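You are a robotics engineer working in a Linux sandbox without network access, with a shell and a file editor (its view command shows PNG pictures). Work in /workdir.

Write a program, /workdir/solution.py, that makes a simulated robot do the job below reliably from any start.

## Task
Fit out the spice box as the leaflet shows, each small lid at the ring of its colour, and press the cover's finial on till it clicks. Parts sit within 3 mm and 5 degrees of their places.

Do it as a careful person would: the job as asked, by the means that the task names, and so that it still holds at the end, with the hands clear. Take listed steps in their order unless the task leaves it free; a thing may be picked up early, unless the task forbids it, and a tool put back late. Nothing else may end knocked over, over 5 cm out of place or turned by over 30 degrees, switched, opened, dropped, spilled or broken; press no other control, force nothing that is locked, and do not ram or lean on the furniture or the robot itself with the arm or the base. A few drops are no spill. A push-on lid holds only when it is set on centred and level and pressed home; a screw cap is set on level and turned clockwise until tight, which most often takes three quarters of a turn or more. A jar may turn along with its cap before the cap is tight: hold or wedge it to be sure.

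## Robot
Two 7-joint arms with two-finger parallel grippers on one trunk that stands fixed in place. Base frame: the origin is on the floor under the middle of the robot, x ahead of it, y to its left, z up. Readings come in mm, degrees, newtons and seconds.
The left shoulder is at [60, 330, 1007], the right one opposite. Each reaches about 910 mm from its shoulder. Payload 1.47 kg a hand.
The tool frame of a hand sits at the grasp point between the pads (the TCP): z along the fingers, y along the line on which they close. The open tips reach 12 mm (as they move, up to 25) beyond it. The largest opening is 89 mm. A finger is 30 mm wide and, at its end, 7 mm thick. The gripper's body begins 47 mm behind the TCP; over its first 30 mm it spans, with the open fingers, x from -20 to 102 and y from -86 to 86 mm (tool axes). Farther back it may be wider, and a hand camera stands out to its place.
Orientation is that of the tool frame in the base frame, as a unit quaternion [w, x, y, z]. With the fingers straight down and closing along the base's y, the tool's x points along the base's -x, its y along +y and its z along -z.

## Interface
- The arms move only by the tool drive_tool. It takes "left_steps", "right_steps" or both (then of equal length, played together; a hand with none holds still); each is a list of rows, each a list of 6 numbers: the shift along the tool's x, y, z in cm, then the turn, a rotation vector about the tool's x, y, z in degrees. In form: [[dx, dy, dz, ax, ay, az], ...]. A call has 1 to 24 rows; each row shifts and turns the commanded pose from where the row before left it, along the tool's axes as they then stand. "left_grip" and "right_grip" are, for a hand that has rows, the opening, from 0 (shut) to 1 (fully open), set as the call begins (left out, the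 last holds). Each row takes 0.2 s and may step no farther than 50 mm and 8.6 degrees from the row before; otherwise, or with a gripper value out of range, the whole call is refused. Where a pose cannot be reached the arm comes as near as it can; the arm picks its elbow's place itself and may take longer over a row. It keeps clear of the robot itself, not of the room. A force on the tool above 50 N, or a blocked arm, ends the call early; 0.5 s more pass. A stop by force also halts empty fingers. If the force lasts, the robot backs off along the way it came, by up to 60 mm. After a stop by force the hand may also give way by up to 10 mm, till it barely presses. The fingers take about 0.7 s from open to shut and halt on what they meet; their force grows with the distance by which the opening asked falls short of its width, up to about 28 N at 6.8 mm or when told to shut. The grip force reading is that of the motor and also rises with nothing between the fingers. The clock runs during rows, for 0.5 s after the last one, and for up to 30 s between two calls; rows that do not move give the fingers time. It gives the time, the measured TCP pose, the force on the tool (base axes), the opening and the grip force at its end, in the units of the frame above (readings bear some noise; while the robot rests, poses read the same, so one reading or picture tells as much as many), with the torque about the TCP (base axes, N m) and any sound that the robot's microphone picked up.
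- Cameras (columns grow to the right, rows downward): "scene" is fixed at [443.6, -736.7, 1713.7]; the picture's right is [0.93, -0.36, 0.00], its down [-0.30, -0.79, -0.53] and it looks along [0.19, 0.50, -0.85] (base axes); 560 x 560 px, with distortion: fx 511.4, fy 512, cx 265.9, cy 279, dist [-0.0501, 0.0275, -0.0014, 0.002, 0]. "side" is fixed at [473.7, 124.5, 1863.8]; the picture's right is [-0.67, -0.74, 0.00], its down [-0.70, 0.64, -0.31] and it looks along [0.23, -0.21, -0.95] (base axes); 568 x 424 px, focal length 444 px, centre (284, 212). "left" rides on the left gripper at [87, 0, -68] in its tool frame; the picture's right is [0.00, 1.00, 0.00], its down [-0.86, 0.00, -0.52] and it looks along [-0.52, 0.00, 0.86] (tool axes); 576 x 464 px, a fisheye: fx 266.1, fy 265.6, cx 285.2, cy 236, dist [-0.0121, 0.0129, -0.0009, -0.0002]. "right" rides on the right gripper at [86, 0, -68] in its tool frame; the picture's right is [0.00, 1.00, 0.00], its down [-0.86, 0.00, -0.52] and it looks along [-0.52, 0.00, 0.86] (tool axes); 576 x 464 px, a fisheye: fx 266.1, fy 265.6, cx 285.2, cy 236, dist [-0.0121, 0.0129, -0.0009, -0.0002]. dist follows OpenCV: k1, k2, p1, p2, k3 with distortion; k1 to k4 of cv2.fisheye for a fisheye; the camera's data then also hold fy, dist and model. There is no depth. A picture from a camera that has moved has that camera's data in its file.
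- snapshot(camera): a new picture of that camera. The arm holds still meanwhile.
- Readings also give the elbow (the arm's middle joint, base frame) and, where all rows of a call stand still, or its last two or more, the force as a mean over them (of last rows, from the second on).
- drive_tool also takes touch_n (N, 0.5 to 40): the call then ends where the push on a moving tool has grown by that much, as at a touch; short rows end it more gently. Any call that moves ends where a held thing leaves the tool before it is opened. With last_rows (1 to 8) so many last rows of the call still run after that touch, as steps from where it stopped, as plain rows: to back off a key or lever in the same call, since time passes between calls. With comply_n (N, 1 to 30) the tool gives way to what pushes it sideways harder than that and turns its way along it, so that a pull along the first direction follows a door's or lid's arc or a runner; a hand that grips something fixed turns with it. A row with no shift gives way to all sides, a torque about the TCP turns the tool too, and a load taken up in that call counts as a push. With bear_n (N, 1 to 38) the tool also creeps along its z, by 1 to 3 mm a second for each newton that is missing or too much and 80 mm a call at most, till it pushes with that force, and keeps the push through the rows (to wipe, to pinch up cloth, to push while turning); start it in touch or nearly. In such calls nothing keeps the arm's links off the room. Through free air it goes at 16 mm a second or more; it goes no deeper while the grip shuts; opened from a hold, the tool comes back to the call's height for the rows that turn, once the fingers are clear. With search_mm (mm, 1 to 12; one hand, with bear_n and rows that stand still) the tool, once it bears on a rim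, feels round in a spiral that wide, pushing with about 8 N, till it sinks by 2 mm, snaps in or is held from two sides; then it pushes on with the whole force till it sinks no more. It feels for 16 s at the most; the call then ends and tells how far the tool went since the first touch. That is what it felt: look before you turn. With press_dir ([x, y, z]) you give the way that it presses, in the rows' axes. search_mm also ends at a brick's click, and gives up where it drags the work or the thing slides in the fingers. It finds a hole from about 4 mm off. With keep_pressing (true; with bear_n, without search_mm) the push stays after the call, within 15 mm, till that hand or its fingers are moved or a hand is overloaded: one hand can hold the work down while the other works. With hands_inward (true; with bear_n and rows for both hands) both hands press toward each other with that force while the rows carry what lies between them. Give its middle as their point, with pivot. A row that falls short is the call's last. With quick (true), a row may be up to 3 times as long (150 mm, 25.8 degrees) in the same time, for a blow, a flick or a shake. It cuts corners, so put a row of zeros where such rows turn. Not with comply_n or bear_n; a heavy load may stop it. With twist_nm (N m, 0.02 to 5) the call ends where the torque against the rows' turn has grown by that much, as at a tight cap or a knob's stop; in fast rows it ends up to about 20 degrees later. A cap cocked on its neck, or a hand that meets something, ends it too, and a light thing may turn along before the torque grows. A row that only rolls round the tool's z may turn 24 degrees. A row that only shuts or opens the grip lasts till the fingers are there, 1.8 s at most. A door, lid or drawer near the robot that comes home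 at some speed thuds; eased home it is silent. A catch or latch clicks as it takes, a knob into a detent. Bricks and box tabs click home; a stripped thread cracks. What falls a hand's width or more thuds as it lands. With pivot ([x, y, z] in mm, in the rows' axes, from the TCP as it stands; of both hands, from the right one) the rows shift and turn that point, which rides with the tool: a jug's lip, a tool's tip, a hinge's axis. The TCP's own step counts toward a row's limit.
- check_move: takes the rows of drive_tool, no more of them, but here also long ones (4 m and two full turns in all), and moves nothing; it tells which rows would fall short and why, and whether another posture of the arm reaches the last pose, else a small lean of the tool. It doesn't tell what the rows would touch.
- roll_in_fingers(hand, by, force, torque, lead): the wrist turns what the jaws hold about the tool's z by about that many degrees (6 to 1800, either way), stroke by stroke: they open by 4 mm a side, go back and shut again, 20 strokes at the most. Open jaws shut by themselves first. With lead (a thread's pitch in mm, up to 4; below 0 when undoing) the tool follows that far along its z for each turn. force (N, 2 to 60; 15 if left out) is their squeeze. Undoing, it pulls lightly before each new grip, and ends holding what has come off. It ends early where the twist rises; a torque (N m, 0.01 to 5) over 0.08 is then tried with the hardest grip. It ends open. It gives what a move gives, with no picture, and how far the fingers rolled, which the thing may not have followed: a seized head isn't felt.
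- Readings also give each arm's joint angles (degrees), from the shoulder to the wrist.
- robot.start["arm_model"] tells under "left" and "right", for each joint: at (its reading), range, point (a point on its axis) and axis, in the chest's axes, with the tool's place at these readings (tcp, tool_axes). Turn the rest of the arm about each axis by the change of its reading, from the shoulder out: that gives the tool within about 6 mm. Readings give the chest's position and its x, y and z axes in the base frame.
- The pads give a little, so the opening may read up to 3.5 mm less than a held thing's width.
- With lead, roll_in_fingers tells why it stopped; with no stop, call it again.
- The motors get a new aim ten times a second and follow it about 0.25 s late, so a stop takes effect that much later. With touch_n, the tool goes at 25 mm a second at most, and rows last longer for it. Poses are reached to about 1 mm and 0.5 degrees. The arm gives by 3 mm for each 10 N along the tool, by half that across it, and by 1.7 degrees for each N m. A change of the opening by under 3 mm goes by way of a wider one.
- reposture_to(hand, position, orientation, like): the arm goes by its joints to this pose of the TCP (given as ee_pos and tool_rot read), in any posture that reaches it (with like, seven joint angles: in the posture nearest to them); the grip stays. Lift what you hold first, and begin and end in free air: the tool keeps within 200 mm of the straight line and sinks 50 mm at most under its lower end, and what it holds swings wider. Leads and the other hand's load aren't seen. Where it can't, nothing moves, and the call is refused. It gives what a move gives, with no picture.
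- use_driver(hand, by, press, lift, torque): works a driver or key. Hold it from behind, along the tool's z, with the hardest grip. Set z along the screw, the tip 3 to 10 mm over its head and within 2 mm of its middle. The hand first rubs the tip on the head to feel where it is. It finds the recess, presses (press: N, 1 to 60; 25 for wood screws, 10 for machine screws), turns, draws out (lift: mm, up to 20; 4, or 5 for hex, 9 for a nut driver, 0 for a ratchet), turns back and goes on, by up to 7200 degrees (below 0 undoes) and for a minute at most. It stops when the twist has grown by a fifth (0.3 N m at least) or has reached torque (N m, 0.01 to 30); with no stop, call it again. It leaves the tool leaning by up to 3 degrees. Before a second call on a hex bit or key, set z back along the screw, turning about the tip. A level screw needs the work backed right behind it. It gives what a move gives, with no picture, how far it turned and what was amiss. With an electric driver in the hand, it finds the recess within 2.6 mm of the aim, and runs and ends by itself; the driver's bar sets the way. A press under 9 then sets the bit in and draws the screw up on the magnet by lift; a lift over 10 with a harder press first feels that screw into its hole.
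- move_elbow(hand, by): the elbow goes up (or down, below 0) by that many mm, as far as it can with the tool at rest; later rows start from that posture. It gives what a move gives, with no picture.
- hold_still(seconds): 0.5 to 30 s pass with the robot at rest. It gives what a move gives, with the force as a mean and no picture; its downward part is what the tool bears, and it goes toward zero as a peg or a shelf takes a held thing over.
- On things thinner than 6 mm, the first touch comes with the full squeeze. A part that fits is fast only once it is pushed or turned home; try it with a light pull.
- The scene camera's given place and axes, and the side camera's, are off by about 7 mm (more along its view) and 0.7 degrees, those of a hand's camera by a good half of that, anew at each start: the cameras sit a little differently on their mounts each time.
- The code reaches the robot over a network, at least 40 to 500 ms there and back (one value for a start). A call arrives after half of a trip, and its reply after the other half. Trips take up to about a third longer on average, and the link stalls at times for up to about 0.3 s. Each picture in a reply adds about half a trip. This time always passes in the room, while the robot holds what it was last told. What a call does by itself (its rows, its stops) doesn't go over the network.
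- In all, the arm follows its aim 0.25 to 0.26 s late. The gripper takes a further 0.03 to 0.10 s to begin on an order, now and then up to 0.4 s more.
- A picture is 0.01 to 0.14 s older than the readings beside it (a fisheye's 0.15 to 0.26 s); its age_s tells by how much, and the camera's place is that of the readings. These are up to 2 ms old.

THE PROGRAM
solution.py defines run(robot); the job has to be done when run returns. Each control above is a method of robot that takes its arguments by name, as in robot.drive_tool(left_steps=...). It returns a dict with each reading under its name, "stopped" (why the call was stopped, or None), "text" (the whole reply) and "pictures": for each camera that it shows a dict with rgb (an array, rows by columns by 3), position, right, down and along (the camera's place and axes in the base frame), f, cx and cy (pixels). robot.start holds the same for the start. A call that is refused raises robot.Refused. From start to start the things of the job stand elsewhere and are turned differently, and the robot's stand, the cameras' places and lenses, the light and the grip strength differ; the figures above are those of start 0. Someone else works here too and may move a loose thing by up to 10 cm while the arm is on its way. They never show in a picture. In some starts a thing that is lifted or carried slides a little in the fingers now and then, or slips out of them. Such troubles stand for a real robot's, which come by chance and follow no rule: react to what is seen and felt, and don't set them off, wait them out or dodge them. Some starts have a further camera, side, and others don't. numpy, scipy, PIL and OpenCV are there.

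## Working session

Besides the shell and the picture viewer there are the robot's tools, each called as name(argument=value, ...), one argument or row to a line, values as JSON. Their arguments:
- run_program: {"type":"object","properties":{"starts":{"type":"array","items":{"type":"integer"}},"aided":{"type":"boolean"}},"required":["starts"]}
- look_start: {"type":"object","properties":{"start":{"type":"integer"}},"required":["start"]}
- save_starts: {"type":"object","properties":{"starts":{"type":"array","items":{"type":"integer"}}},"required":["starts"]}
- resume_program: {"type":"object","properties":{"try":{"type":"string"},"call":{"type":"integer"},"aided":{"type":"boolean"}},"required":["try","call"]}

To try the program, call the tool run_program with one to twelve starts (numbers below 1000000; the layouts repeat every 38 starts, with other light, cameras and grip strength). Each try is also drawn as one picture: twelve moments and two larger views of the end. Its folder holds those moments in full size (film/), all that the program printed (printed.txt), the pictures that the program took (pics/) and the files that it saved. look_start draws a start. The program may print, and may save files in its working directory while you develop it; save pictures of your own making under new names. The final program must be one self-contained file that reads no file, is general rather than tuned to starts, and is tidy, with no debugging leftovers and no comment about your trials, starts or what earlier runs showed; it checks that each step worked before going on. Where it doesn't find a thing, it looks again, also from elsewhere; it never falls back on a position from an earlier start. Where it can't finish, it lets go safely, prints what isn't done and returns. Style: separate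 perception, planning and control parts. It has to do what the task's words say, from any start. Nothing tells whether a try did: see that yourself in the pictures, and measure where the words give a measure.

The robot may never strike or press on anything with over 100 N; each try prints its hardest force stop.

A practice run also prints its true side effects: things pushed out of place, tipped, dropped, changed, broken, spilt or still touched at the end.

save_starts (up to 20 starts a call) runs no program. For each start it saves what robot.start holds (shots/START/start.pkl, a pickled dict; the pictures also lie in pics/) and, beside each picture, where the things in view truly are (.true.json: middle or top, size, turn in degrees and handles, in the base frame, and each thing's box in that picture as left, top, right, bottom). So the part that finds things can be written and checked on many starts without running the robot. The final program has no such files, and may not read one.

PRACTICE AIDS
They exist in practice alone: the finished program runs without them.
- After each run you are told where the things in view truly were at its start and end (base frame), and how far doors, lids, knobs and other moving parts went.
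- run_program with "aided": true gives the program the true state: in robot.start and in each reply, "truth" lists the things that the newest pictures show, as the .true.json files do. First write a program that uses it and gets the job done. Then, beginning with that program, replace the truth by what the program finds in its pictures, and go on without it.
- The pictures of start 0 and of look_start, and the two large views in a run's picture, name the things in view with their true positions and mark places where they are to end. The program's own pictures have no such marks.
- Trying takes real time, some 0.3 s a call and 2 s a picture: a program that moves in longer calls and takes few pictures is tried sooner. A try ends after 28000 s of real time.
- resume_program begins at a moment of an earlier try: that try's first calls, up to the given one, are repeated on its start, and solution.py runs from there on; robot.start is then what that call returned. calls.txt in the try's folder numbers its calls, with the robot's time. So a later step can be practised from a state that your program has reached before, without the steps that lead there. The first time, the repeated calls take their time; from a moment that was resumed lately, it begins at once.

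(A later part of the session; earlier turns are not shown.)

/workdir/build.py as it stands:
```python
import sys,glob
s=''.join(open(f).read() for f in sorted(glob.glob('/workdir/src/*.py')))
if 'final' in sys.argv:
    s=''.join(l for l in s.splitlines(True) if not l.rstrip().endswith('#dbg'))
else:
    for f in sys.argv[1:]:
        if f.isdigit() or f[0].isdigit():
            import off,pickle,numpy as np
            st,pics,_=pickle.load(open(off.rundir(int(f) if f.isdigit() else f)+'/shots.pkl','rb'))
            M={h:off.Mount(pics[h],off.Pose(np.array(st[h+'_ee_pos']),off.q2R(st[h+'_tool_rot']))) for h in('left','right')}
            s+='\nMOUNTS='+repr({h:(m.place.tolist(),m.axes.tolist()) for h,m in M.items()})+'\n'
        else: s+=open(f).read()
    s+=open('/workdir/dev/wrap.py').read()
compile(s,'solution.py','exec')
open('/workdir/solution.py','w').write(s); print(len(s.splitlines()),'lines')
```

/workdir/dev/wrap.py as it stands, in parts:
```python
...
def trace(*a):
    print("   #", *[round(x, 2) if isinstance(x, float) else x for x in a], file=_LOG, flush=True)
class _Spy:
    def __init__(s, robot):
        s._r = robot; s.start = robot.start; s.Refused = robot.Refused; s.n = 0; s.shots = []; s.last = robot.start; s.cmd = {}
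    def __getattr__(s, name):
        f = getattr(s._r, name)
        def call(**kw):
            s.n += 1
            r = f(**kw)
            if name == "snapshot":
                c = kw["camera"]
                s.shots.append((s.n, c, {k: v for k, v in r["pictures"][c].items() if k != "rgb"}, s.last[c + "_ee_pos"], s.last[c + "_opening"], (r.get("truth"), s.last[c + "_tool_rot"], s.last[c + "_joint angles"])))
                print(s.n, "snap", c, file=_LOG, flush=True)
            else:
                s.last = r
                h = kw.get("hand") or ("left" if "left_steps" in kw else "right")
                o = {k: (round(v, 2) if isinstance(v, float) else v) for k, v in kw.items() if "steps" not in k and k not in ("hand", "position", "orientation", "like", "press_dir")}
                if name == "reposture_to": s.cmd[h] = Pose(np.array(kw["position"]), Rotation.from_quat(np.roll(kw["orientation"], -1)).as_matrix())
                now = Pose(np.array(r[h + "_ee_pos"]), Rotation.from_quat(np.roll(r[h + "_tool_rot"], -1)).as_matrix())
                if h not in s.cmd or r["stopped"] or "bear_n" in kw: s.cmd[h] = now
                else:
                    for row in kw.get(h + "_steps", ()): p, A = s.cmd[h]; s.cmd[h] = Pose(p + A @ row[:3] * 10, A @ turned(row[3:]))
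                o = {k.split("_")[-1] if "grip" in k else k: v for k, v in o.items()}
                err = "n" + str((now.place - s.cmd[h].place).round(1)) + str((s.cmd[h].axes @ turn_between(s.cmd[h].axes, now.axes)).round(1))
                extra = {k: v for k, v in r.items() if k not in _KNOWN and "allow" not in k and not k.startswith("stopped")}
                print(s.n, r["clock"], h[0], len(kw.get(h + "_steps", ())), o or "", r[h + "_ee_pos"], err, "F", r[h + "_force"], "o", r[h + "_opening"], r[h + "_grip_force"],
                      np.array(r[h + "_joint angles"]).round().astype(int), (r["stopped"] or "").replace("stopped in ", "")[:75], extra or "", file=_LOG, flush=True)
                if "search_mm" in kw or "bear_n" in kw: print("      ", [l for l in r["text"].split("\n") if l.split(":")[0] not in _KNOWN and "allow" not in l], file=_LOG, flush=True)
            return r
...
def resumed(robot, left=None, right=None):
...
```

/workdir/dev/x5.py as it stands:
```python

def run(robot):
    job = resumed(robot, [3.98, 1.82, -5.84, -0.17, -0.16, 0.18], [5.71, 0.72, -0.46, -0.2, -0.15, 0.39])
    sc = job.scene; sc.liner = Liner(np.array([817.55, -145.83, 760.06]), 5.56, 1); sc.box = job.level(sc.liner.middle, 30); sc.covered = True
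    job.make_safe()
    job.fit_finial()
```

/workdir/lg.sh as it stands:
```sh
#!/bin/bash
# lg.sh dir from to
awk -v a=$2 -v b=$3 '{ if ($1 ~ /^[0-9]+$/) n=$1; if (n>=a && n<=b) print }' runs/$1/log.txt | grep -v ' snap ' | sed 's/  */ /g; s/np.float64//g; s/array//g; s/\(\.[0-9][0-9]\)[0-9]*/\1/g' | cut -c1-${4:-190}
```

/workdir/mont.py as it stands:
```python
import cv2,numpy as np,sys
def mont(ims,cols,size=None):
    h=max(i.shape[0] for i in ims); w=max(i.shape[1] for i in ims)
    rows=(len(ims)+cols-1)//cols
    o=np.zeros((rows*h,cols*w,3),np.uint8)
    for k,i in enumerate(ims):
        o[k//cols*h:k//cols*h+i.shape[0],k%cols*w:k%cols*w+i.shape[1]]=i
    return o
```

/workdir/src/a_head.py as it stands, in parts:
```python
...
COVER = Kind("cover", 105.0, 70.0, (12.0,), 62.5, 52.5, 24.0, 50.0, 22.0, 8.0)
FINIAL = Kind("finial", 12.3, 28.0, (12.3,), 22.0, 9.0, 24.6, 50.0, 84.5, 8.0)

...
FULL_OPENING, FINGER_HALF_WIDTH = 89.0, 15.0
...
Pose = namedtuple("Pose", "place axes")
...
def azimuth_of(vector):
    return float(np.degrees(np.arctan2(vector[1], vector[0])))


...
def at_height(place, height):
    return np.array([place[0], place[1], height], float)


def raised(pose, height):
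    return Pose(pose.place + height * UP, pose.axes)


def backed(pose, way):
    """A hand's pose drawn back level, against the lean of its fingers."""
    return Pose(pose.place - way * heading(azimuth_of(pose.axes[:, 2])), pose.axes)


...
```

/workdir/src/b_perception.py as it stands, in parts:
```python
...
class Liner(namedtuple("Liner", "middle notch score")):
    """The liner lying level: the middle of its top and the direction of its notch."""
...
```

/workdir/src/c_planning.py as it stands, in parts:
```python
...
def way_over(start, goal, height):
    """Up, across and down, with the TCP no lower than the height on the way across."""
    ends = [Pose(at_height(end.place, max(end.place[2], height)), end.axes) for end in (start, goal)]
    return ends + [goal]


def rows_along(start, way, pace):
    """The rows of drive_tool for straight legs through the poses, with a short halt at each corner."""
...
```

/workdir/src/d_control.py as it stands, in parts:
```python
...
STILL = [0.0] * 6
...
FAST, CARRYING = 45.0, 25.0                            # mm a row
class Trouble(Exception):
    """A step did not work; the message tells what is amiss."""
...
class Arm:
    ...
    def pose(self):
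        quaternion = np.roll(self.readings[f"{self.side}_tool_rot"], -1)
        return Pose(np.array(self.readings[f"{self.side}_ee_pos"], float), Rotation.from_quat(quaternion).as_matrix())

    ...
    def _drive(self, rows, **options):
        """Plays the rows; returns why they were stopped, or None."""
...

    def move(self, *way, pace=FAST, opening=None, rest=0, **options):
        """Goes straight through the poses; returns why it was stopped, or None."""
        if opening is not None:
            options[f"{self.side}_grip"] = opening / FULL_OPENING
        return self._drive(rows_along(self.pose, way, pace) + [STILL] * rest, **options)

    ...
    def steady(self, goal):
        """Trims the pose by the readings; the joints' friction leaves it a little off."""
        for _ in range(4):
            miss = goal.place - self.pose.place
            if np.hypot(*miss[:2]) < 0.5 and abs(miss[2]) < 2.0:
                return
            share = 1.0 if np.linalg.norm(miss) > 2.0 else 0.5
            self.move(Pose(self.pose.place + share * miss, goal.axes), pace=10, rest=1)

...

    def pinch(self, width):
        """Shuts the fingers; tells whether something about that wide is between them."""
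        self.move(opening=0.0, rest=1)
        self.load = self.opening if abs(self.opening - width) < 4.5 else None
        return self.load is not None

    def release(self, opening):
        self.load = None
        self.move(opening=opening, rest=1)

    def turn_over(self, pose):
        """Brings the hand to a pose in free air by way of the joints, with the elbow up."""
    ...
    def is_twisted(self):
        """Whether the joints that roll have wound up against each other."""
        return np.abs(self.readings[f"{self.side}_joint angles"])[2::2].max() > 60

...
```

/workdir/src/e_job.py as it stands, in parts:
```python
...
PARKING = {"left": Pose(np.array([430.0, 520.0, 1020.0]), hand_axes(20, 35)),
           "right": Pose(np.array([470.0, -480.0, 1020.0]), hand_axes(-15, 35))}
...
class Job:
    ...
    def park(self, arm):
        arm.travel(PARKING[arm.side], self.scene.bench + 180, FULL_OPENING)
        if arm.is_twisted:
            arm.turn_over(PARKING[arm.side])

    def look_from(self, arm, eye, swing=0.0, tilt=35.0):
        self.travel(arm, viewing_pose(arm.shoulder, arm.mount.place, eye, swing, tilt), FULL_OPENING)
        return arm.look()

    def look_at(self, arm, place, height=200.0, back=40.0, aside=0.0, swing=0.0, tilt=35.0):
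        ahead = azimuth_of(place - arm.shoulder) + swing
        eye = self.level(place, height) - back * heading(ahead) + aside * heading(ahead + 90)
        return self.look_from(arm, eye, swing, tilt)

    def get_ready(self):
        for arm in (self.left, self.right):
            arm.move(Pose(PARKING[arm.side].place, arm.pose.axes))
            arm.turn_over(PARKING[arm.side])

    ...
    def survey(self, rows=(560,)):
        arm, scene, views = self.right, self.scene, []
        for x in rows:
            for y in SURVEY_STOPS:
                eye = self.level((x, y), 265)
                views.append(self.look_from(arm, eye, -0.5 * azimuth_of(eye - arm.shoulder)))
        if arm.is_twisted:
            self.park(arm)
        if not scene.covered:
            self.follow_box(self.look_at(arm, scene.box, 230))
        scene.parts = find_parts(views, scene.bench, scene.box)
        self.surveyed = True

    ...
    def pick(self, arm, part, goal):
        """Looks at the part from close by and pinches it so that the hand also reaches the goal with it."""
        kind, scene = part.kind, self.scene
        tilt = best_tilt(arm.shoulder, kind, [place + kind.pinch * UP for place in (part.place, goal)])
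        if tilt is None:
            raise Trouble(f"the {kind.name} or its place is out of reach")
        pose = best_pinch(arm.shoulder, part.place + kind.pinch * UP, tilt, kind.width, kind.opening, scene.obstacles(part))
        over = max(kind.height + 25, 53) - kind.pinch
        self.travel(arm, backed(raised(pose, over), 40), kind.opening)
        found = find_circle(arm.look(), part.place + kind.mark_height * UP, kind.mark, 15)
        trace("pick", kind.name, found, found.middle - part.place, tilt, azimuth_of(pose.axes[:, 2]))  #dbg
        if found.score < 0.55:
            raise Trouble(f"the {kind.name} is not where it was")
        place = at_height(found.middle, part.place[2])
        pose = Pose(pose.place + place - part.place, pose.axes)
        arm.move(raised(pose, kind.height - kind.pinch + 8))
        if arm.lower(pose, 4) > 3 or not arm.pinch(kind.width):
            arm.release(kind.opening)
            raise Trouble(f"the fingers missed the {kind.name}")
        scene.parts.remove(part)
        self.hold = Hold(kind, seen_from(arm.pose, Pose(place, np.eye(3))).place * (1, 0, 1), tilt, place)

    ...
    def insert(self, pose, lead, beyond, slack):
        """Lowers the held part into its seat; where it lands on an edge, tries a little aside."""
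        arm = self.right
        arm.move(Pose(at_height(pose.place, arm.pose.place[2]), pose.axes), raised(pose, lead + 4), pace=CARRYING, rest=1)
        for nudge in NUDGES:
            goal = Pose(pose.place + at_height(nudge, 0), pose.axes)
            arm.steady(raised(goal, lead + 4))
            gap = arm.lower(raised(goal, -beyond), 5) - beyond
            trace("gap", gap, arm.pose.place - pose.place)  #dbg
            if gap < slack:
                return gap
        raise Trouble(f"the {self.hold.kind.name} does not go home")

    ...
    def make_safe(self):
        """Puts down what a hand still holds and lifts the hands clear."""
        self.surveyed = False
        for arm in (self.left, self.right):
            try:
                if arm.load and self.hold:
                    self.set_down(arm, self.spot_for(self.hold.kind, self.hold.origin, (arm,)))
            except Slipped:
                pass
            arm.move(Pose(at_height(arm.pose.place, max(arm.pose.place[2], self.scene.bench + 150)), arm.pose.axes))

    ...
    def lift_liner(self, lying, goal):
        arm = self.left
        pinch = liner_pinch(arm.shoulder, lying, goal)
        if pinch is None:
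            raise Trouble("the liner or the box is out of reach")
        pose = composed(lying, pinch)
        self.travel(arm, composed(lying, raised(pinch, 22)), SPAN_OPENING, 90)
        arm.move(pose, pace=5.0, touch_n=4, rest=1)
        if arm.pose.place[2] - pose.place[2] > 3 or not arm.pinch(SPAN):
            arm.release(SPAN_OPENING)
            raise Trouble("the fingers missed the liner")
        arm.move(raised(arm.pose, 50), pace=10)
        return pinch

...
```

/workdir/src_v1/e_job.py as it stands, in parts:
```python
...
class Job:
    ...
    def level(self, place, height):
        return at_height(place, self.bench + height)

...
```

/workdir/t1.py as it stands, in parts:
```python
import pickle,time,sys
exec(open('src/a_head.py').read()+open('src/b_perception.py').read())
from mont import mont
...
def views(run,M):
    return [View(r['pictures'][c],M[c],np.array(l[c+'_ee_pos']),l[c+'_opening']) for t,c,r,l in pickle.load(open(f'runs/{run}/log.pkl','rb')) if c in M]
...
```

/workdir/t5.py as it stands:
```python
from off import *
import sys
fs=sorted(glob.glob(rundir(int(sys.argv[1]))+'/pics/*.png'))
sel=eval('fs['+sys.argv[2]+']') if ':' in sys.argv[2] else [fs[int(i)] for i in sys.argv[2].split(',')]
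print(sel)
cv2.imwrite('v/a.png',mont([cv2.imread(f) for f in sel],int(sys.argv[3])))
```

```bash
cd /workdir && ./lg.sh 016_start32 14 300 260; python3 t5.py 16 -6: 3
```

```text
14 551.5 r 6 {'grip': 1.0} [526.4, -553.7, 899.9] n[-1.1 -0.4 -0.7][ 0.3 -0.2 0.1] F [0.1, -0.3, 0.2] o 89.0 0.0 [ 67 -14 -99 143 -25 2 1] 
16 554.8 r 8 {'grip': 1.0} [471.0, -478.8, 1019.3] n[-0.7 0.1 -1.2][ 0.3 0. -0.1] F [-0.6, -0.3, -1.1] o 89.0 0.0 [ 19 -37 -38 148 -39 31 23] 
 # part lid [ 592. -608.] 0.88 ('blue', ([0.03, 0.63]))
 # part lid [ 561. -293.] 0.85 ('purple', ([0.05, 0.64]))
 # part lid [ 581. -202.] 0.83 ('yellow', ([0. , 0.33]))
 # part lid [ 663. -365.] 0.79 ('white', ([0.12, 0.46]))
 # part lid [ 656. -455.] 0.78 ('green', ([0.03, 0.81]))
 # part cup [669. 144.] 0.74 
 # part finial [ 570. -128.] 0.25 
17 565.7 r 14 {'grip': 0.56} [531.4, -142.7, 822.5] n[1.4 2.3 0.9][ 0. -0.4 -0.2] F [1.0, -0.2, -0.1] o 49.9 0.1 [ -9 17 24 128 -139 2 129] 
 # pick finial Circle(middle=([ 570.77, -128.12, 762.06]), score=0.76) [ 0.77 -0.12 22. ] 38 21.61
19 567.9 r 1 [566.7, -130.5, 805.6] n[0.9 1.2 1.7][ 0.1 -0.3 -0.1] F [-0.1, 0.4, 0.5] o 49.9 0.1 [ -5 25 20 120 -134 2 122] 
20 570.7 r 9 {'touch_n': 4} [567.7, -130.0, 778.2] n[1.3 0.7 1.9][ 0.3 -0.3 0. ] F [0.0, -0.7, 1.0] o 49.9 0.0 [ -9 30 24 120 -139 6 125] 
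21 572.3 r 1 {'grip': 0.0} [567.6, -130.0, 778.3] n[1.2 0.7 2. ][ 0.3 -0.3 0. ] F [0.0, 0.4, 0.4] o 26.3 28.3 [ -9 30 24 120 -139 6 125] 
22 576.5 r 16 [765.4, -158.1, 884.1] n[0.7 0.7 2. ][ 0.1 -0.5 -0.1] F [0.4, 0.6, -1.0] o 26.3 28.0 [ 29 67 -56 44 -114 -50 153] 
 # boss Circle(middle=([ 818.15, -145.33, 824.56]), score=0.88) Circle(middle=([ 818.59, -145.14, 832.06]), score=0.63) held 0.41 [ 0.63 -0.34 0. ]
24 578.6 r 6 [771.5, -156.5, 882.0] n[-42.3 -9.7 9.6][ 0.2 -0.5 -0.4] F [-0.1, 0.4, -1.3] o 26.3 27.7 [ 25 76 -74 29 -98 -59 160] {'right hand out of reach, approached as far as the arm can': 'row 1 (row 1: the arm is stretched; short by 10.0 mm and 0.0 degree
25 579.8 r 6 [771.3, -156.6, 882.0] n[-85.6 -20.4 17.2][ 0.2 -0.3 -0.5] F [-0.6, 0.1, -1.1] o 26.3 27.7 [ 24 76 -74 28 -98 -59 161] {'right hand out of reach, approached as far as the arm can': 'row 1 (row 1: the arm is stretched; short by 9.0 mm and 0.0 degre
26 580.9 r 6 [771.1, -156.4, 880.4] n[-129. -31. 23.][ 0.2 0. -0.6] F [1.1, -0.1, -1.0] o 26.3 28.2 [ 25 76 -76 30 -97 -59 160] {'right hand out of reach, approached as far as the arm can': 'row 1 (row 1: the arm is stretched; short by 9.0 mm and 0.0 degrees)'
27 582.0 r 6 [772.1, -156.6, 880.1] n[-171.4 -41.8 28.4][ 0.3 0.2 -0.8] F [0.7, -0.2, -1.0] o 26.3 27.9 [ 24 77 -76 28 -96 -59 160] {'right hand out of reach, approached as far as the arm can': 'row 1 (row 1: the arm is stretched; short by 9.0 mm and 0.0 degre
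28 583.5 r 6 [771.9, -156.4, 879.8] n[-214. -52.6 33.2][ 0.3 0.4 -0.9] F [0.1, -0.2, -1.8] o 26.3 28.1 [ 24 77 -76 28 -96 -59 161] {'right hand out of reach, approached as far as the arm can': 'row 1 (row 1: the arm is stretched; short by 9.0 mm and 0.0 degree
30 585.5 r 24 {'touch_n': 4} [771.5, -156.2, 878.3] n[-257. -63.3 33.4][ 0.4 0.7 -1.1] F [0.0, 0.2, -0.9] o 26.3 28.1 [ 25 77 -78 29 -95 -60 160] {'right hand out of reach, approached as far as the arm can': 'row 2 (row 2: the arm is stretched; short by 4.0 mm
31 589.3 r 14 {'touch_n': 4} [772.0, -156.1, 853.3] n[-256.7 -63. 33.5][ 0.4 0.7 -1.1] F [-0.3, -0.5, -0.2] o 26.3 27.6 [ 30 78 -79 40 -89 -58 153] 
 # gap -9.5
32 591.1 r 24 {'touch_n': 6} [775.6, -155.1, 851.8] n[-295.6 -72.8 32. ][ 0.4 1. -1.1] F [-0.2, 0.0, -1.0] o 26.3 28.3 [ 24 80 -80 28 -91 -58 160] {'right hand out of reach, approached as far as the arm can': 'row 4 (row 4: the arm is stretched; short by 4.0 m
33 592.3 r 1 {'touch_n': 6} [775.6, -155.0, 851.9] n[-295.6 -72.7 32.1][ 0.4 1. -1.2] F [0.7, 0.2, -0.4] o 26.3 27.7 [ 24 80 -80 28 -91 -58 160] 
 # gap -10.9
34 594.2 r 24 {'touch_n': 6} [777.4, -154.7, 851.5] n[-332.6 -82. 30.2][ 0.6 0.9 -1.3] F [0.3, 0.4, -0.7] o 26.3 28.3 [ 24 80 -80 28 -92 -58 160] {'right hand out of reach, approached as far as the arm can': 'row 3 (row 3: the arm is stretched; short by 4.0 mm
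 # gap -11.3
35 595.6 r 23 {'touch_n': 6} [777.2, -154.7, 850.5] n[-369.8 -91.4 27.4][ 0.8 1. -1.3] F [0.3, -0.5, -0.3] o 26.3 27.9 [ 24 80 -80 27 -92 -58 160] {'right hand out of reach, approached as far as the arm can': 'row 2 (row 2: the arm is stretched; short by 4.0 m
 # gap -12.3
36 597.0 r 24 {'touch_n': 6} [776.9, -154.9, 849.9] n[-407.3 -101. 24. ][ 0.5 0.9 -1.3] F [-0.4, -0.4, -0.6] o 26.3 27.8 [ 26 80 -81 32 -90 -58 157] {'right hand out of reach, approached as far as the arm can': 'row 2 (row 2: the arm is stretched; short by 4.0
 # gap -12.9
38 599.0 r 1 {'grip': 0.56} [776.9, -154.8, 849.9] n[-407.3 -100.9 24. ][ 0.5 0.9 -1.3] F [-0.7, 0.2, -0.2] o 49.2 0.0 [ 26 80 -81 32 -90 -58 157] 
39 600.7 r 5 {'grip': 1.0} [775.8, -154.9, 860.9] n[-406.3 -100.7 -19.1][ 0.9 -2.2 -1.3] F [-0.2, 0.8, 0.8] o 88.8 0.1 [ 26 79 -81 31 -90 -59 158] {'right hand out of reach, approached as far as the arm can': 'row 1 (row 1: the arm is stretched; short by 13.0 
40 602.2 r 5 {'grip': 1.0} [774.8, -154.9, 873.8] n[-408.7 -100.8 -49.4][ 1.5 -5.5 -1.3] F [-0.6, -0.4, 0.8] o 88.8 0.0 [ 24 79 -82 27 -91 -60 161] {'right hand out of reach, approached as far as the arm can': 'row 3 (row 3: the arm is stretched; short by 30.0
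41 603.7 r 8 {'grip': 1.0} [773.1, -155.5, 890.8] n[-414.1 -101.7 -62.4][ 2.1 -9. -1.3] F [-0.4, 0.2, -0.4] o 88.8 0.1 [ 23 78 -82 24 -92 -61 163] {'right hand out of reach, approached as far as the arm can': 'row 1 (row 1: the arm is stretched; short by 9.0 m
 # TROUBLE press_finial () the right arm can't get to [ 776. -155. 904.] 603.7
42 606.5 r 13 {'grip': 1.0} [604.9, 115.0, 896.2] n[-333.1 -218.4 -89.6][ 2.1 -10.1 -4.9] F [-0.6, 0.0, -0.4] o 88.8 0.0 [ 64 80 -96 45 -91 -66 177] {'right hand out of reach, approached as far as the arm can': 'row 8 (row 8: joint 7 at its end (1 is at the sh
43 607.6 r 6 {'grip': 1.0} [601.7, 118.2, 896.1] n[-252.3 -330.4 -102.4][ 2.3 -11.2 -7.8] F [-0.8, -0.2, 0.4] o 88.8 0.0 [ 64 79 -96 46 -91 -66 176] {'right hand out of reach, approached as far as the arm can': 'row 1 (row 1: joint 7 at its end (1 is at the sh
44 608.9 r 10 {'grip': 1.0} [600.1, 119.2, 905.7] n[-168. -437.4 -106.8][ 2.6 -12.6 -10.4] F [-1.1, 0.2, -0.2] o 88.8 0.0 [ 65 80 -101 46 -86 -68 175] {'right hand out of reach, approached as far as the arm can': 'row 1 (row 1: joint 7 at its end (1 is at the 
 # TROUBLE press_finial () the right arm can't get to [530. 237. 899.] 608.9
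45 610.0 r 6 {'grip': 1.0} [597.4, 122.1, 905.7] n[ -80. -537.3 -112.9][ 3. -14.1 -12.9] F [0.0, 0.4, -0.7] o 88.8 0.1 [ 65 80 -101 47 -87 -68 175] {'right hand out of reach, approached as far as the arm can': 'row 1 (row 1: joint 7 at its end (1 is at the sho
46 611.2 r 5 {'grip': 1.0} [594.7, 125.1, 904.7] n[ 8.8 -630.9 -121.4][ 3.5 -15.6 -15.3] F [-0.2, 0.2, 0.3] o 88.8 0.1 [ 66 81 -101 47 -87 -68 176] {'right hand out of reach, approached as far as the arm can': 'row 1 (row 1: joint 7 at its end (1 is at the sho
47 612.4 r 9 {'grip': 1.0} [593.5, 126.3, 914.4] n[ 99.4 -720.2 -121.4][ 4. -16.9 -17.2] F [-0.3, 0.6, -0.1] o 88.8 0.1 [ 65 80 -101 45 -87 -69 176] {'right hand out of reach, approached as far as the arm can': 'row 1 (row 1: joint 7 at its end (1 is at the sh
 # TROUBLE press_finial () the right arm can't get to [530. 237. 899.] 612.4
48 613.6 r 5 {'grip': 1.0} [590.5, 129.4, 913.7] n[ 192.2 -802.6 -123.6][ 4.6 -18.3 -19.2] F [0.1, -0.1, -0.5] o 88.8 0.1 [ 65 80 -101 45 -88 -68 176] {'right hand out of reach, approached as far as the arm can': 'row 1 (row 1: joint 7 at its end (1 is at the 
49 614.8 r 5 {'grip': 1.0} [588.1, 132.2, 913.4] n[ 284.5 -880.2 -126.8][ 5.3 -19.8 -20.6] F [-0.1, -0.5, 1.2] o 88.8 0.0 [ 66 80 -101 46 -87 -68 176] {'right hand out of reach, approached as far as the arm can': 'row 1 (row 1: joint 7 at its end (1 is at the 
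50 616.4 r 9 {'grip': 1.0} [585.3, 133.4, 923.6] n[ 375.1 -955. -120.6][ 6.4 -21.5 -21.6] F [-0.2, -0.2, 0.5] o 88.8 0.0 [ 67 79 -101 47 -88 -69 175] {'right hand out of reach, approached as far as the arm can': 'row 3 (row 3: joint 7 at its end (1 is at the s
 # TROUBLE press_finial () the right arm can't get to [530. 237. 899.] 616.4
51 617.5 r 5 {'grip': 1.0} [583.0, 135.6, 922.6] n[ 468.2 -1025.3 -116. ][ 7.5 -23.3 -22.5] F [-0.3, 0.5, -0.4] o 88.8 0.0 [ 67 79 -101 47 -88 -68 175] {'right hand out of reach, approached as far as the arm can': 'row 1 (row 1: joint 7 at its end (1 is at the
52 618.7 r 5 {'grip': 1.0} [581.0, 139.1, 921.5] n[ 559.8 -1091.3 -112.8][ 8.5 -25. -23.5] F [0.3, 0.1, -0.1] o 88.8 0.0 [ 67 79 -101 46 -88 -68 176] {'right hand out of reach, approached as far as the arm can': 'row 1 (row 1: joint 7 at its end (1 is at the s
53 620.3 r 9 {'grip': 1.0} [579.3, 140.2, 923.8] n[ 649.6 -1155.7 -107.8][ 9.7 -26.7 -23.9] F [-0.2, -0.4, -0.3] o 88.8 0.0 [ 68 79 -101 47 -88 -68 175] {'right hand out of reach, approached as far as the arm can': 'row 3 (row 3: joint 7 at its end (1 is at th
 # TROUBLE press_finial () the right arm can't get to [530. 237. 899.] 620.3
54 621.5 r 5 {'grip': 1.0} [577.1, 143.0, 922.4] n[ 738.7 -1216.3 -104.4][ 11. -28.4 -24.3] F [-0.1, 0.3, 0.5] o 88.8 0.0 [ 68 79 -101 47 -88 -68 176] {'right hand out of reach, approached as far as the arm can': 'row 1 (row 1: joint 7 at its end (1 is at the 
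55 622.8 r 5 {'grip': 1.0} [575.7, 144.5, 922.3] n[ 825.8 -1275.9 -100.6][ 12.6 -29.7 -24.8] F [-0.1, 0.1, -0.5] o 88.8 0.1 [ 68 78 -98 47 -91 -67 176] {'right hand out of reach, approached as far as the arm can': 'row 1 (row 1: joint 7 at its end (1 is at the
56 624.3 r 9 {'grip': 1.0} [574.6, 144.7, 923.2] n[ 912.3 -1334.5 -95.3][ 14.1 -31.1 -25.4] F [0.2, 0.7, -0.1] o 88.8 0.1 [ 68 78 -98 47 -91 -67 176] {'right hand out of reach, approached as far as the arm can': 'row 3 (row 3: joint 7 at its end (1 is at the s
 # TROUBLE press_finial () the right arm can't get to [530. 237. 899.] 624.3
Traceback (most recent call last):
 File "solution.py", line 1259, in run
 _run(spy)
 ~~~~^^^^^
 File "solution.py", line 1215, in run
 job.fit_finial()
 ~~~~~~~~~~~~~~^^
 File "solution.py", line 1170, in fit_finial
 self.persist(self.press_finial)
 ~~~~~~~~~~~~^^^^^^^^^^^^^^^^^^^
 File "solution.py", line 1025, in persist
 return step(*arguments)
 File "solution.py", line 1174, in press_finial
 finial, = self.find(FINIAL)
 ~~~~~~~~~^^^^^^^^
 File "solution.py", line 895, in find
 self.survey(rows)
 ~~~~~~~~~~~^^^^^^
 File "solution.py", line 883, in survey
 views.append(self.look_from(arm, eye, -0.5 * azimuth_of(eye - arm.shoulder)))
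 ~~~~~~~~~~~~~~^^^^^^^^^^^^^^^^^^^^^^^^^^^^^^^^^^^^^^^^^^^^^^^^^
 File "solution.py", line 820, in look_from
 self.travel(arm, viewing_pose(arm.shoulder, arm.mount.place, eye, swing, tilt), FULL_OPENING)
 ~~~~~~~~~~~^^^^^^^^^^^^^^^^^^^^^^^^^^^^^^^^^^^^^^^^^^^^^^^^^^^^^^^^^^^^^^^^^^^^^^^^^^^^^^^^^^
 File "solution.py", line 812, in travel
 arm.travel(goal, self.scene.bench + height + COVER.seat * self.scene.covered, opening)
 ~~~~~~~~~~^^^^^^^^^^^^^^^^^^^^^^^^^^^^^^^^^^^^^^^^^^^^^^^^^^^^^^^^^^^^^^^^^^^^^^^^^^^^
 File "solution.py", line 734, in travel
 raise Trouble(f"the {self.side} arm can't get to {goal.place.round()}")
<run_path>.Trouble: the right arm can't get to [530. 237. 899.]
['/workdir/runs/016_start32/pics/331_right.png', '/workdir/runs/016_start32/pics/333_right.png', '/workdir/runs/016_start32/pics/336_right.png', '/workdir/runs/016_start32/pics/342_right.png', '/workdir/runs/016_start32/pics/348_right.png', '/workdir/runs/016_start32/pics/356_right.png']
```

```bash
cd /workdir && python3 - <<'EOF'
s=open('src/d_control.py').read()
a=s.index("    def move("); b=s.index("    def pinch(")
s=s[:a]+'''    def reaches(self, *way, pace=FAST, opening=None, rest=1, **options):
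        """Goes straight through the poses; tells whether it got to the last."""
        if opening is not None:
            options[f"{self.side}_grip"] = opening / FULL_OPENING
        stopped = self._drive(rows_along(self.pose, way, pace) + [STILL] * rest, **options)
        return not stopped and np.linalg.norm(self.pose.place - way[-1].place) < 6

    def move(self, *way, **options):
        if not self.reaches(*way, **options):
            raise Trouble(f"the {self.side} arm can't get to {way[-1].place.round()}")

    def travel(self, goal, height, opening=None):
        """Goes to the pose by way of the height and comes to rest there; unwinds the wrist if need be."""
        options = {"pace": CARRYING if self.load else FAST, "opening": opening, "rest": 2}
        if self.reaches(*way_over(self.pose, goal, height), **options) and (self.load or not self.is_twisted):
            return
        here, there = (backed(Pose(at_height(end.place, max(end.place[2], height + 90)), end.axes), 70)
                       for end in (self.pose, goal))
        self.reaches(Pose(at_height(self.pose.place, max(self.pose.place[2], height)), here.axes), here, **options)
        self.turn_over(there)
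        self.move(*way_over(self.pose, goal, height), **options)

    def steady(self, goal):
        """Trims the pose by the readings; the joints' friction leaves it a little off."""
        for _ in range(4):
            miss = goal.place - self.pose.place
            if np.hypot(*miss[:2]) < 0.5 and abs(miss[2]) < 2.0:
                return
            share = 1.0 if np.linalg.norm(miss) > 2.0 else 0.5
            self.move(Pose(self.pose.place + share * miss, goal.axes), pace=10)

    def lower(self, goal, force, pace=5.0):
        """Goes down till the pose or a touch; returns how far above the pose it ended."""
        self.reaches(goal, pace=pace, touch_n=force)
        return self.pose.place[2] - goal.place[2]

'''+s[b:]
s=s.replace("self.move(opening=0.0, rest=1)","self._drive([STILL], **{f\"{self.side}_grip\": 0.0})").replace("self.move(opening=opening, rest=1)","self._drive([STILL], **{f\"{self.side}_grip\": opening / FULL_OPENING})")
s=s.replace('''        """Whether the joints that roll have wound up against each other."""
        return np.abs(self.readings[f"{self.side}_joint angles"])[2::2].max() > 60''','''        """Whether the forearm has rolled so far that the arm loses reach."""
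        return abs(self.readings[f"{self.side}_joint angles"][4]) > 65''')
open('src/d_control.py','w').write(s)
s=open('src/e_job.py').read()
s=s.replace('''        if arm.is_twisted:
            arm.turn_over(PARKING[arm.side])
''','').replace('''        if arm.is_twisted:
            self.park(arm)
''','')
s=s.replace("eye = self.level((x, y), 265)\n                views.append(self.look_from(arm, eye, -0.5 * azimuth_of(eye - arm.shoulder)))","views.append(self.look_from(arm, self.level((x, y), 265)))")
s=s.replace(", pace=CARRYING, rest=1)",", pace=CARRYING)").replace(", pace=10, rest=1)",", pace=10)")
s=s.replace("        arm.move(pose, pace=5.0, touch_n=4, rest=1)\n        if arm.pose.place[2] - pose.place[2] > 3 or not","        if arm.lower(pose, 4) > 3 or not")
s=s.replace("            arm.move(Pose(at_height(arm.pose.place, max(","            arm.reaches(Pose(at_height(arm.pose.place, max(")
s=s.replace("arm.move(Pose(PARKING[arm.side].place","arm.reaches(Pose(PARKING[arm.side].place")
open('src/e_job.py','w').write(s)
s=open('src/a_head.py').read()
s=s.replace("9.0, 24.6, 50.0","9.0, 26.0, 50.0")
open('src/a_head.py','w').write(s)
s=open('dev/wrap.py').read()
s=s.replace('extra = {k: v for k','extra = {k[:22]: str(v)[:60] for k').replace('if h not in s.cmd or r["stopped"] or "bear_n" in kw:','if h not in s.cmd or r["stopped"] or "bear_n" in kw or np.linalg.norm(s.cmd[h].place - np.array(s.prev.get(h + "_ee_pos"))) > 6:').replace("                s.last = r\n","                s.prev = s.last; s.last = r\n")
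open('dev/wrap.py','w').write(s)
EOF
python3 build.py 12 dev/x5.py; sed -i 's/sed .s\/  \*\/ \/g;/sed '"'"'s\/  *\/ \/g; s\/n\\[[^]]*\\]\\[[^]]*\\] \/\/; s\/, \/ \/g;/' lg.sh; cat lg.sh
```

```text
1275 lines
#!/bin/bash
# lg.sh dir from to
awk -v a=$2 -v b=$3 '{ if ($1 ~ /^[0-9]+$/) n=$1; if (n>=a && n<=b) print }' runs/$1/log.txt | grep -v ' snap ' | sed 's/  */ /g; s/n\[[^]]*\]\[[^]]*\] //; s/, / /g; s/np.float64//g; s/array//g; s/\(\.[0-9][0-9]\)[0-9]*/\1/g' | cut -c1-${4:-190}
```

resume_program(
  try="015_start32",
  call=267,
  aided=true,
)

```text
start 32: the program ran to its end; ended at 598 s after 38 calls; force stops 0; side effects: none; picture: runs/017_start32/film.png
truly, at the start (base frame, mm): spice box middle [814.0, -145.0, 755.0], turned -85.0 degrees; wooden liner middle [837.0, 112.0, 748.0], turned -66.0 degrees; spice cup middle [634.0, 306.0, 758.0], turned -74.0 degrees; white cup lid middle [662.0, -363.0, 753.0], turned -93.0 degrees; spice cup middle [595.0, 179.0, 758.0], turned -103.0 degrees; red cup lid middle [573.0, -461.0, 753.0], turned -82.0 degrees; spice cup middle [583.0, 75.0, 758.0], turned -81.0 degrees; orange cup lid middle [657.0, -526.0, 753.0], turned -79.0 degrees; spice cup middle [574.0, -33.0, 758.0], turned -95.0 degrees; yellow cup lid middle [580.0, -201.0, 753.0], turned -97.0 degrees; spice cup middle [704.0, 290.0, 758.0], turned -94.0 degrees; green cup lid middle [655.0, -453.0, 753.0], turned -92.0 degrees; spice cup middle [664.0, 146.0, 758.0], turned -92.0 degrees; blue cup lid middle [591.0, -605.0, 753.0], turned -78.0 degrees; spice cup middle [653.0, 76.0, 758.0], turned -99.0 degrees; purple cup lid middle [559.0, -292.0, 753.0], turned -89.0 degrees
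truly, at the end (base frame, mm): spice box middle [815.0, -145.0, 755.0], turned -85.0 degrees; white cup lid middle [662.0, -363.0, 753.0], turned -93.0 degrees; yellow cup lid middle [580.0, -201.0, 753.0], turned -97.0 degrees; green cup lid middle [655.0, -453.0, 753.0], turned -92.0 degrees; spice cup middle [666.0, 145.0, 758.0], turned -92.0 degrees; blue cup lid middle [591.0, -605.0, 753.0], turned -78.0 degrees; purple cup lid middle [559.0, -292.0, 753.0], turned -89.0 degrees; chased cover middle [816.0, -145.0, 797.0], turned -53.0 degrees; cover finial middle [816.0, -145.0, 839.0], turned -90.0 degrees; leaflet middle [1099.0, -212.0, 873.0], turned -93.0 degrees
real 99 cpu 8 clock 597.2 calls 38
```

```bash
cd /workdir && ./lg.sh 017_start32 3 300 200 | grep -v "# part" | head -40; python3 t5.py 17 -6: 3
```

```text
3 533.0 l 1 [429.9 520.3 1021.1] F [0.0 -0.2 0.6] o 88.9 0.0 [-30 -35 2 154 13 27 -18] 
4 535.0 r 4 [647.0 -155.8 890.0] F [0.6 0.1 -0.2] o 0.3 19.9 [ 7 18 6 126 -25 -2 21] 
5 538.2 r 11 {'grip': 1.0} [538.3 226.0 897.8] F [0.1 0.2 0.4] o 89.0 0.0 [ 33 38 18 92 -28 18 20] 
7 541.0 r 6 {'grip': 1.0} [535.3 79.1 899.6] F [0.5 0.3 -0.7] o 89.0 0.0 [ 21 20 18 120 -26 7 20] 
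9 543.8 r 6 {'grip': 1.0} [530.9 -66.3 898.4] F [-0.7 0.4 0.0] o 89.0 0.0 [ 6 5 21 140 -15 0 12] 
11 546.6 r 6 {'grip': 1.0} [527.0 -206.6 899.5] F [0.9 0.2 0.0] o 89.0 0.0 [ 4 -5 12 152 10 -2 -7] 
13 549.7 r 6 {'grip': 1.0} [526.1 -377.1 900.4] F [0.0 -0.1 0.0] o 89.0 0.0 [-10 -8 6 154 7 -2 -6] 
15 552.5 r 6 {'grip': 1.0} [530.1 -545.7 898.4] F [0.1 -0.5 -0.8] o 89.0 0.0 [-25 1 1 145 0 -2 0] 
17 563.4 r 14 {'grip': 0.56} [530.4 -142.4 822.2] F [-1.0 0.5 0.3] o 49.9 0.0 [ 34 15 -15 149 -13 -21 13] 
 # pick finial Circle(middle=([ 570.78 -128.01 762.06]) score=0.77) [ 0.78 -0.01 22. ] 38 21.61
19 565.4 r 2 [567.8 -131.2 805.1] F [0.3 -0.6 0.3] o 49.9 0.0 [ 30 23 -12 140 -16 -22 15] 
20 567.8 r 7 {'touch_n': 4} [568.2 -129.0 778.3] F [0.5 -0.2 0.8] o 49.9 0.0 [ 32 28 -13 139 -13 -26 14] 
21 569.4 r 1 {'grip': 0.0} [567.9 -128.7 778.2] F [-0.7 0.3 0.7] o 26.5 28.1 [ 32 28 -13 139 -13 -26 14] 
22 573.9 r 17 [765.7 -159.9 884.8] F [0.4 0.0 -0.4] o 26.5 28.3 [ 7 36 7 98 -14 8 10] 
 # boss Circle(middle=([ 818.16 -145.99 824.56]) score=0.88) Circle(middle=([ 818.35 -145.71 832.06]) score=0.62) held 0.41 [ 0.48 -0.87 0. ]
24 576.7 r 6 [814.8 -146.2 874.1] F [-0.8 0.4 -0.9] o 26.5 27.6 [ 8 46 6 82 -13 14 9] 
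25 578.1 r 2 [814.8 -146.2 874.1] F [-0.2 0.4 -1.0] o 26.5 28.3 [ 8 46 6 82 -13 14 9] 
26 579.4 r 2 [815.3 -146.8 874.9] F [-0.3 -0.1 -1.5] o 26.5 27.3 [ 8 46 7 82 -13 14 8] 
28 582.4 r 13 {'touch_n': 4} [815.2 -146.0 868.0] F [-0.6 -0.2 0.1] o 26.5 28.5 [ 8 47 7 82 -13 14 8] row 7 (right hand): the force on the tool changed by as much as was asked; 
 # gap 5.29
29 584.2 r 9 {'touch_n': 6} [815.3 -146.2 868.1] F [-1.2 0.6 0.2] o 26.5 27.9 [ 8 47 6 82 -13 14 9] row 4 (right hand): the force on the tool changed by as much as was asked; 
 # gap 5.39
30 586.0 r 9 {'touch_n': 6} [815.3 -146.1 868.0] F [-1.7 -0.3 -0.5] o 26.5 28.0 [ 8 47 6 82 -13 14 9] row 4 (right hand): the force on the tool changed by as much as was asked; 
 # gap 5.29
31 587.8 r 9 {'touch_n': 6} [815.3 -146.1 868.0] F [-0.9 -0.1 0.3] o 26.5 27.4 [ 8 47 6 82 -13 14 9] row 4 (right hand): the force on the tool changed by as much as was asked; 
 # gap 5.29
32 589.7 r 9 {'touch_n': 6} [815.3 -146.0 867.9] F [-1.3 -0.2 -0.5] o 26.5 27.8 [ 8 47 6 82 -13 14 9] row 4 (right hand): the force on the tool changed by as much as was asked; 
 # gap 5.19
34 591.8 r 1 {'grip': 0.56} [815.8 -146.2 867.9] F [-0.4 0.0 -0.8] o 49.7 0.1 [ 8 47 6 81 -13 14 9] 
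35 594.0 r 6 {'grip': 1.0} [775.4 -156.5 903.5] F [-0.2 -0.5 0.1] o 88.9 0.0 [ 6 36 8 92 -12 17 8] 
37 597.2 r 8 {'grip': 1.0} [685.3 -176.6 852.7] F [0.5 0.0 -0.4] o 88.9 0.2 [ 26 40 -15 126 -5 -50 12] 
['/workdir/runs/017_start32/pics/337_right.png', '/workdir/runs/017_start32/pics/342_right.png', '/workdir/runs/017_start32/pics/346_right.png', '/workdir/runs/017_start32/pics/352_right.png', '/workdir/runs/017_start32/pics/356_right.png', '/workdir/runs/017_start32/pics/358_right.png']
```

```bash
cd /workdir && grep -E "^(28|29) " runs/017*/log.txt | cut -c150-500; python3 - <<'EOF'
import cv2,numpy as np
from mont import mont
d='/workdir/runs/017_start32/pics/'
def c(f,x,y,h=60,s=3.6): 
    im=cv2.imread(d+f+'_right.png'); return cv2.resize(im[y-h:y+h,x-h:x+h],None,fx=s,fy=s,interpolation=cv2.INTER_CUBIC)
cv2.imwrite('/workdir/v/a.png',mont([c('342',286,285),c('346',286,310),c('352',286,310),c('358',286,130)],4))
EOF
```

```text
hand): the force on the tool changed by as much as was asked;  
nd): the force on the tool changed by as much as was asked;  
```

View /workdir/v/a.png

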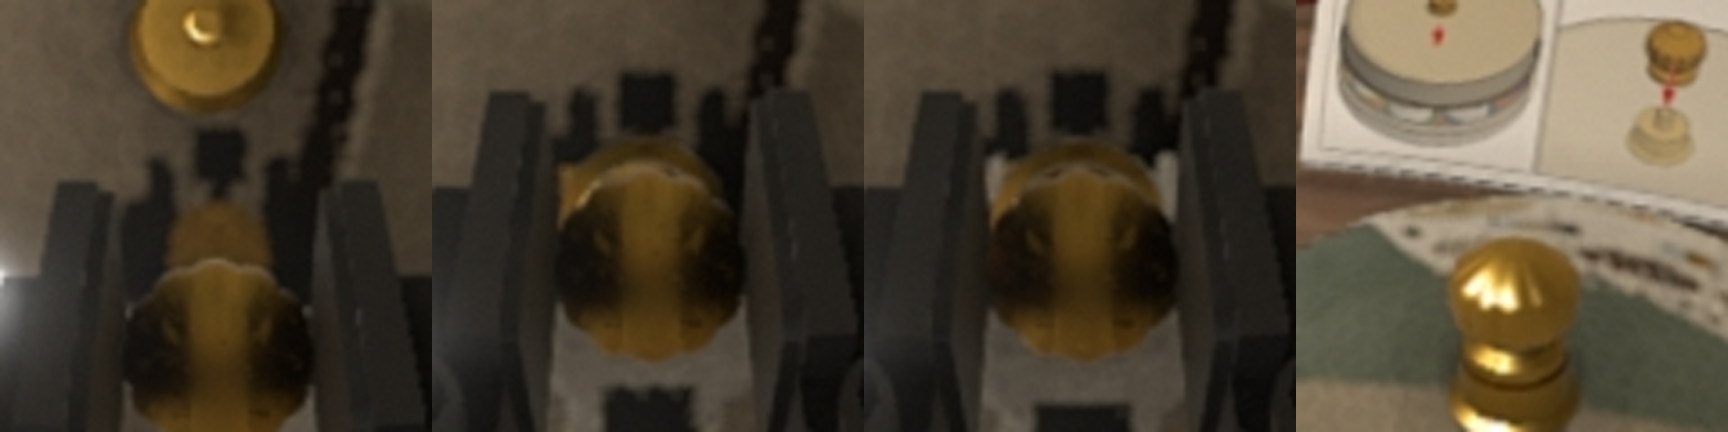

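```bash
cd /workdir && cat > dev/x5.py <<'EOF'

def run(robot):
    job = resumed(robot, [3.98, 1.82, -5.84, -0.17, -0.16, 0.18], [5.71, 0.72, -0.46, -0.2, -0.15, 0.39])
    sc = job.scene; sc.liner = Liner(np.array([817.55, -145.83, 760.06]), 5.56, 1); sc.box = job.level(sc.liner.middle, 30); sc.covered = True
    arm = job.right; pose = raised(arm.pose, -5.2)
    for force in (10, 14, 18, 24, 30):
        trace("gap", arm.lower(raised(pose, -12), force, 2) - 12)
    print(arm.readings["text"][:1500], arm.readings.keys())
    arm.release(FINIAL.opening)
    job.look_at(arm, sc.box, 270, 10)
    job.look_at(arm, sc.box, 220, 160, 0, 0, 65)
EOF
python3 build.py 12 dev/x5.py
```

```text
1280 lines
```

resume_program(
  try="017_start32",
  call=300,
  aided=true,
)

```text
start 32: the program ran to its end; ended at 612 s after 12 calls; force stops 1, the hardest at 50 N; side effects: none; picture: runs/018_start32/film.png
truly, at the start (base frame, mm): spice box middle [814.0, -145.0, 755.0], turned -85.0 degrees; wooden liner middle [837.0, 112.0, 748.0], turned -66.0 degrees; spice cup middle [634.0, 306.0, 758.0], turned -74.0 degrees; white cup lid middle [662.0, -363.0, 753.0], turned -93.0 degrees; spice cup middle [595.0, 179.0, 758.0], turned -103.0 degrees; red cup lid middle [573.0, -461.0, 753.0], turned -82.0 degrees; spice cup middle [583.0, 75.0, 758.0], turned -81.0 degrees; orange cup lid middle [657.0, -526.0, 753.0], turned -79.0 degrees; spice cup middle [574.0, -33.0, 758.0], turned -95.0 degrees; yellow cup lid middle [580.0, -201.0, 753.0], turned -97.0 degrees; spice cup middle [704.0, 290.0, 758.0], turned -94.0 degrees; green cup lid middle [655.0, -453.0, 753.0], turned -92.0 degrees; spice cup middle [664.0, 146.0, 758.0], turned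 -92.0 degrees; blue cup lid middle [591.0, -605.0, 753.0], turned -78.0 degrees; spice cup middle [653.0, 76.0, 758.0], turned -99.0 degrees; purple cup lid middle [559.0, -292.0, 753.0], turned -89.0 degrees
truly, at the end (base frame, mm): spice box middle [816.0, -145.0, 755.0], turned -85.0 degrees; white cup lid middle [662.0, -363.0, 753.0], turned -93.0 degrees; yellow cup lid middle [580.0, -201.0, 753.0], turned -97.0 degrees; green cup lid middle [655.0, -453.0, 753.0], turned -92.0 degrees; spice cup middle [666.0, 145.0, 758.0], turned -92.0 degrees; blue cup lid middle [591.0, -605.0, 753.0], turned -78.0 degrees; purple cup lid middle [559.0, -292.0, 753.0], turned -89.0 degrees; chased cover middle [815.0, -146.0, 797.0], turned -54.0 degrees; cover finial middle [815.0, -146.0, 838.0], turned -89.0 degrees; leaflet middle [1099.0, -212.0, 873.0], turned -93.0 degrees
clock: 604.2
left_ee_pos: [429.4, 520.4, 1021.1]
left_tool_rot: [-0.053, 0.939, 0.164, 0.299]
left_force: [-0.4, 0.8, 0.1]
left_moment: [-0.03, -0.01, 0.0]
left_opening: 88.9
left_grip_force: 0.0
left_joint angles: [-30.5, -34.9, 2.2, 153.5, 13.3, 26.9, -18.4]
left_elbow: [-44.1, 266.8, 1278.2]
right_ee_pos: [818.5, -145.1, 848.5]
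right_tool_rot: [-0.039, 0.937, 0.11, 0.328]
right_force: [2.0, 1.4, 23.2]
right_moment: [-0.02, 0.03, -0.05]
right_opening: 25.8
right_grip_force: 27.6
right_joint angles: [9.0, 49.8, 5.3, 80.7, -13.0, 11.3, 9.5]
right_elbow: [315.2, -285.4, 1154.1]
right joints allow a turn about the tool's z of: [210.0, -210.0]
chest position: [-0.6, 0.2, 1007.1]
chest axes: [[1.0, 0.0, 0.0006], [0.0, 1.0, -0.0001], [-0.0006, 0.0001, 1.0]] dict_keys(['stopped', 'text', 'clock', 'left_ee_pos', 'left_tool_rot', 'left_force', 'left_moment', 'left_opening', 'left_grip_force', 'left_joint angles', 'left_elbow', 'right_ee_pos', 'right_tool_rot', 'right_force', 'right_moment', 'right_opening', 'right_grip_force', 'right_joint angles', 'right_elbow', 'chest position', 'chest axes', 'taken', 'truth', 'pictures', 'arm_model', "right joints allow a turn about the tool's z of", 'heard', 'stopped in row 6 (right hand)', 'stopped in row 8 (right hand)'])
real 76 cpu 1 clock 610.8 calls 12
```

```bash
cd /workdir && ./lg.sh 018_start32 3 300 260 | head -40
```

```text
3 593.5 r 10 {'touch_n': 10} [814.5 -146.1 861.6] F [-4.7 -0.2 -0.3] o 26.7 27.9 [ 9 48 6 82 -13 13 9] row 6 (right hand): the force on the tool changed by as much as was asked; {'heard': 'snap'}
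 # gap 4.0
4 596.2 r 10 {'touch_n': 14} [814.7 -146.1 861.6] F [-3.8 0.6 0.8] o 26.7 27.6 [ 8 48 6 82 -13 13 9] row 8 (right hand): the force on the tool changed by as much as was asked; 
 # gap 4.0
5 599.2 r 10 {'touch_n': 18} [815.0 -146.0 861.5] F [-12.3 -1.6 17.2] o 26.7 27.7 [ 9 48 6 81 -13 13 9] 
 # gap 3.9
6 601.9 r 9 {'touch_n': 24} [818.2 -145.3 855.6] F [-9.3 -0.8 25.6] o 26.7 28.0 [ 9 49 6 81 -13 12 9] 
 # gap -2.0
7 604.2 r 7 {'touch_n': 30} [818.5 -145.1 848.5] F [2.0 1.4 23.2] o 25.8 27.6 [ 9 50 5 81 -13 11 10] 
 # gap -9.1
8 605.4 r 1 {'grip': 0.56} [816.9 -146.0 841.1] F [-1.3 -0.6 1.4] o 28.5 0.0 [ 9 50 5 80 -13 12 10] row 1 (right hand): the force on the tool passed its limit at 50 N (the rea {'stops so far': '1 the hardest at 50 N'}
9 607.5 r 6 {'grip': 1.0} [774.6 -155.9 901.5] F [-0.2 0.7 0.4] o 88.7 0.0 [ 6 36 8 92 -12 17 8] {'stops so far': '1 the hardest at 50 N'}
11 610.8 r 8 {'grip': 1.0} [686.7 -177.1 853.5] F [1.3 0.5 0.0] o 88.7 0.1 [ 25 40 -14 126 -4 -50 11] {'stops so far': '1 the hardest at 50 N'}
```

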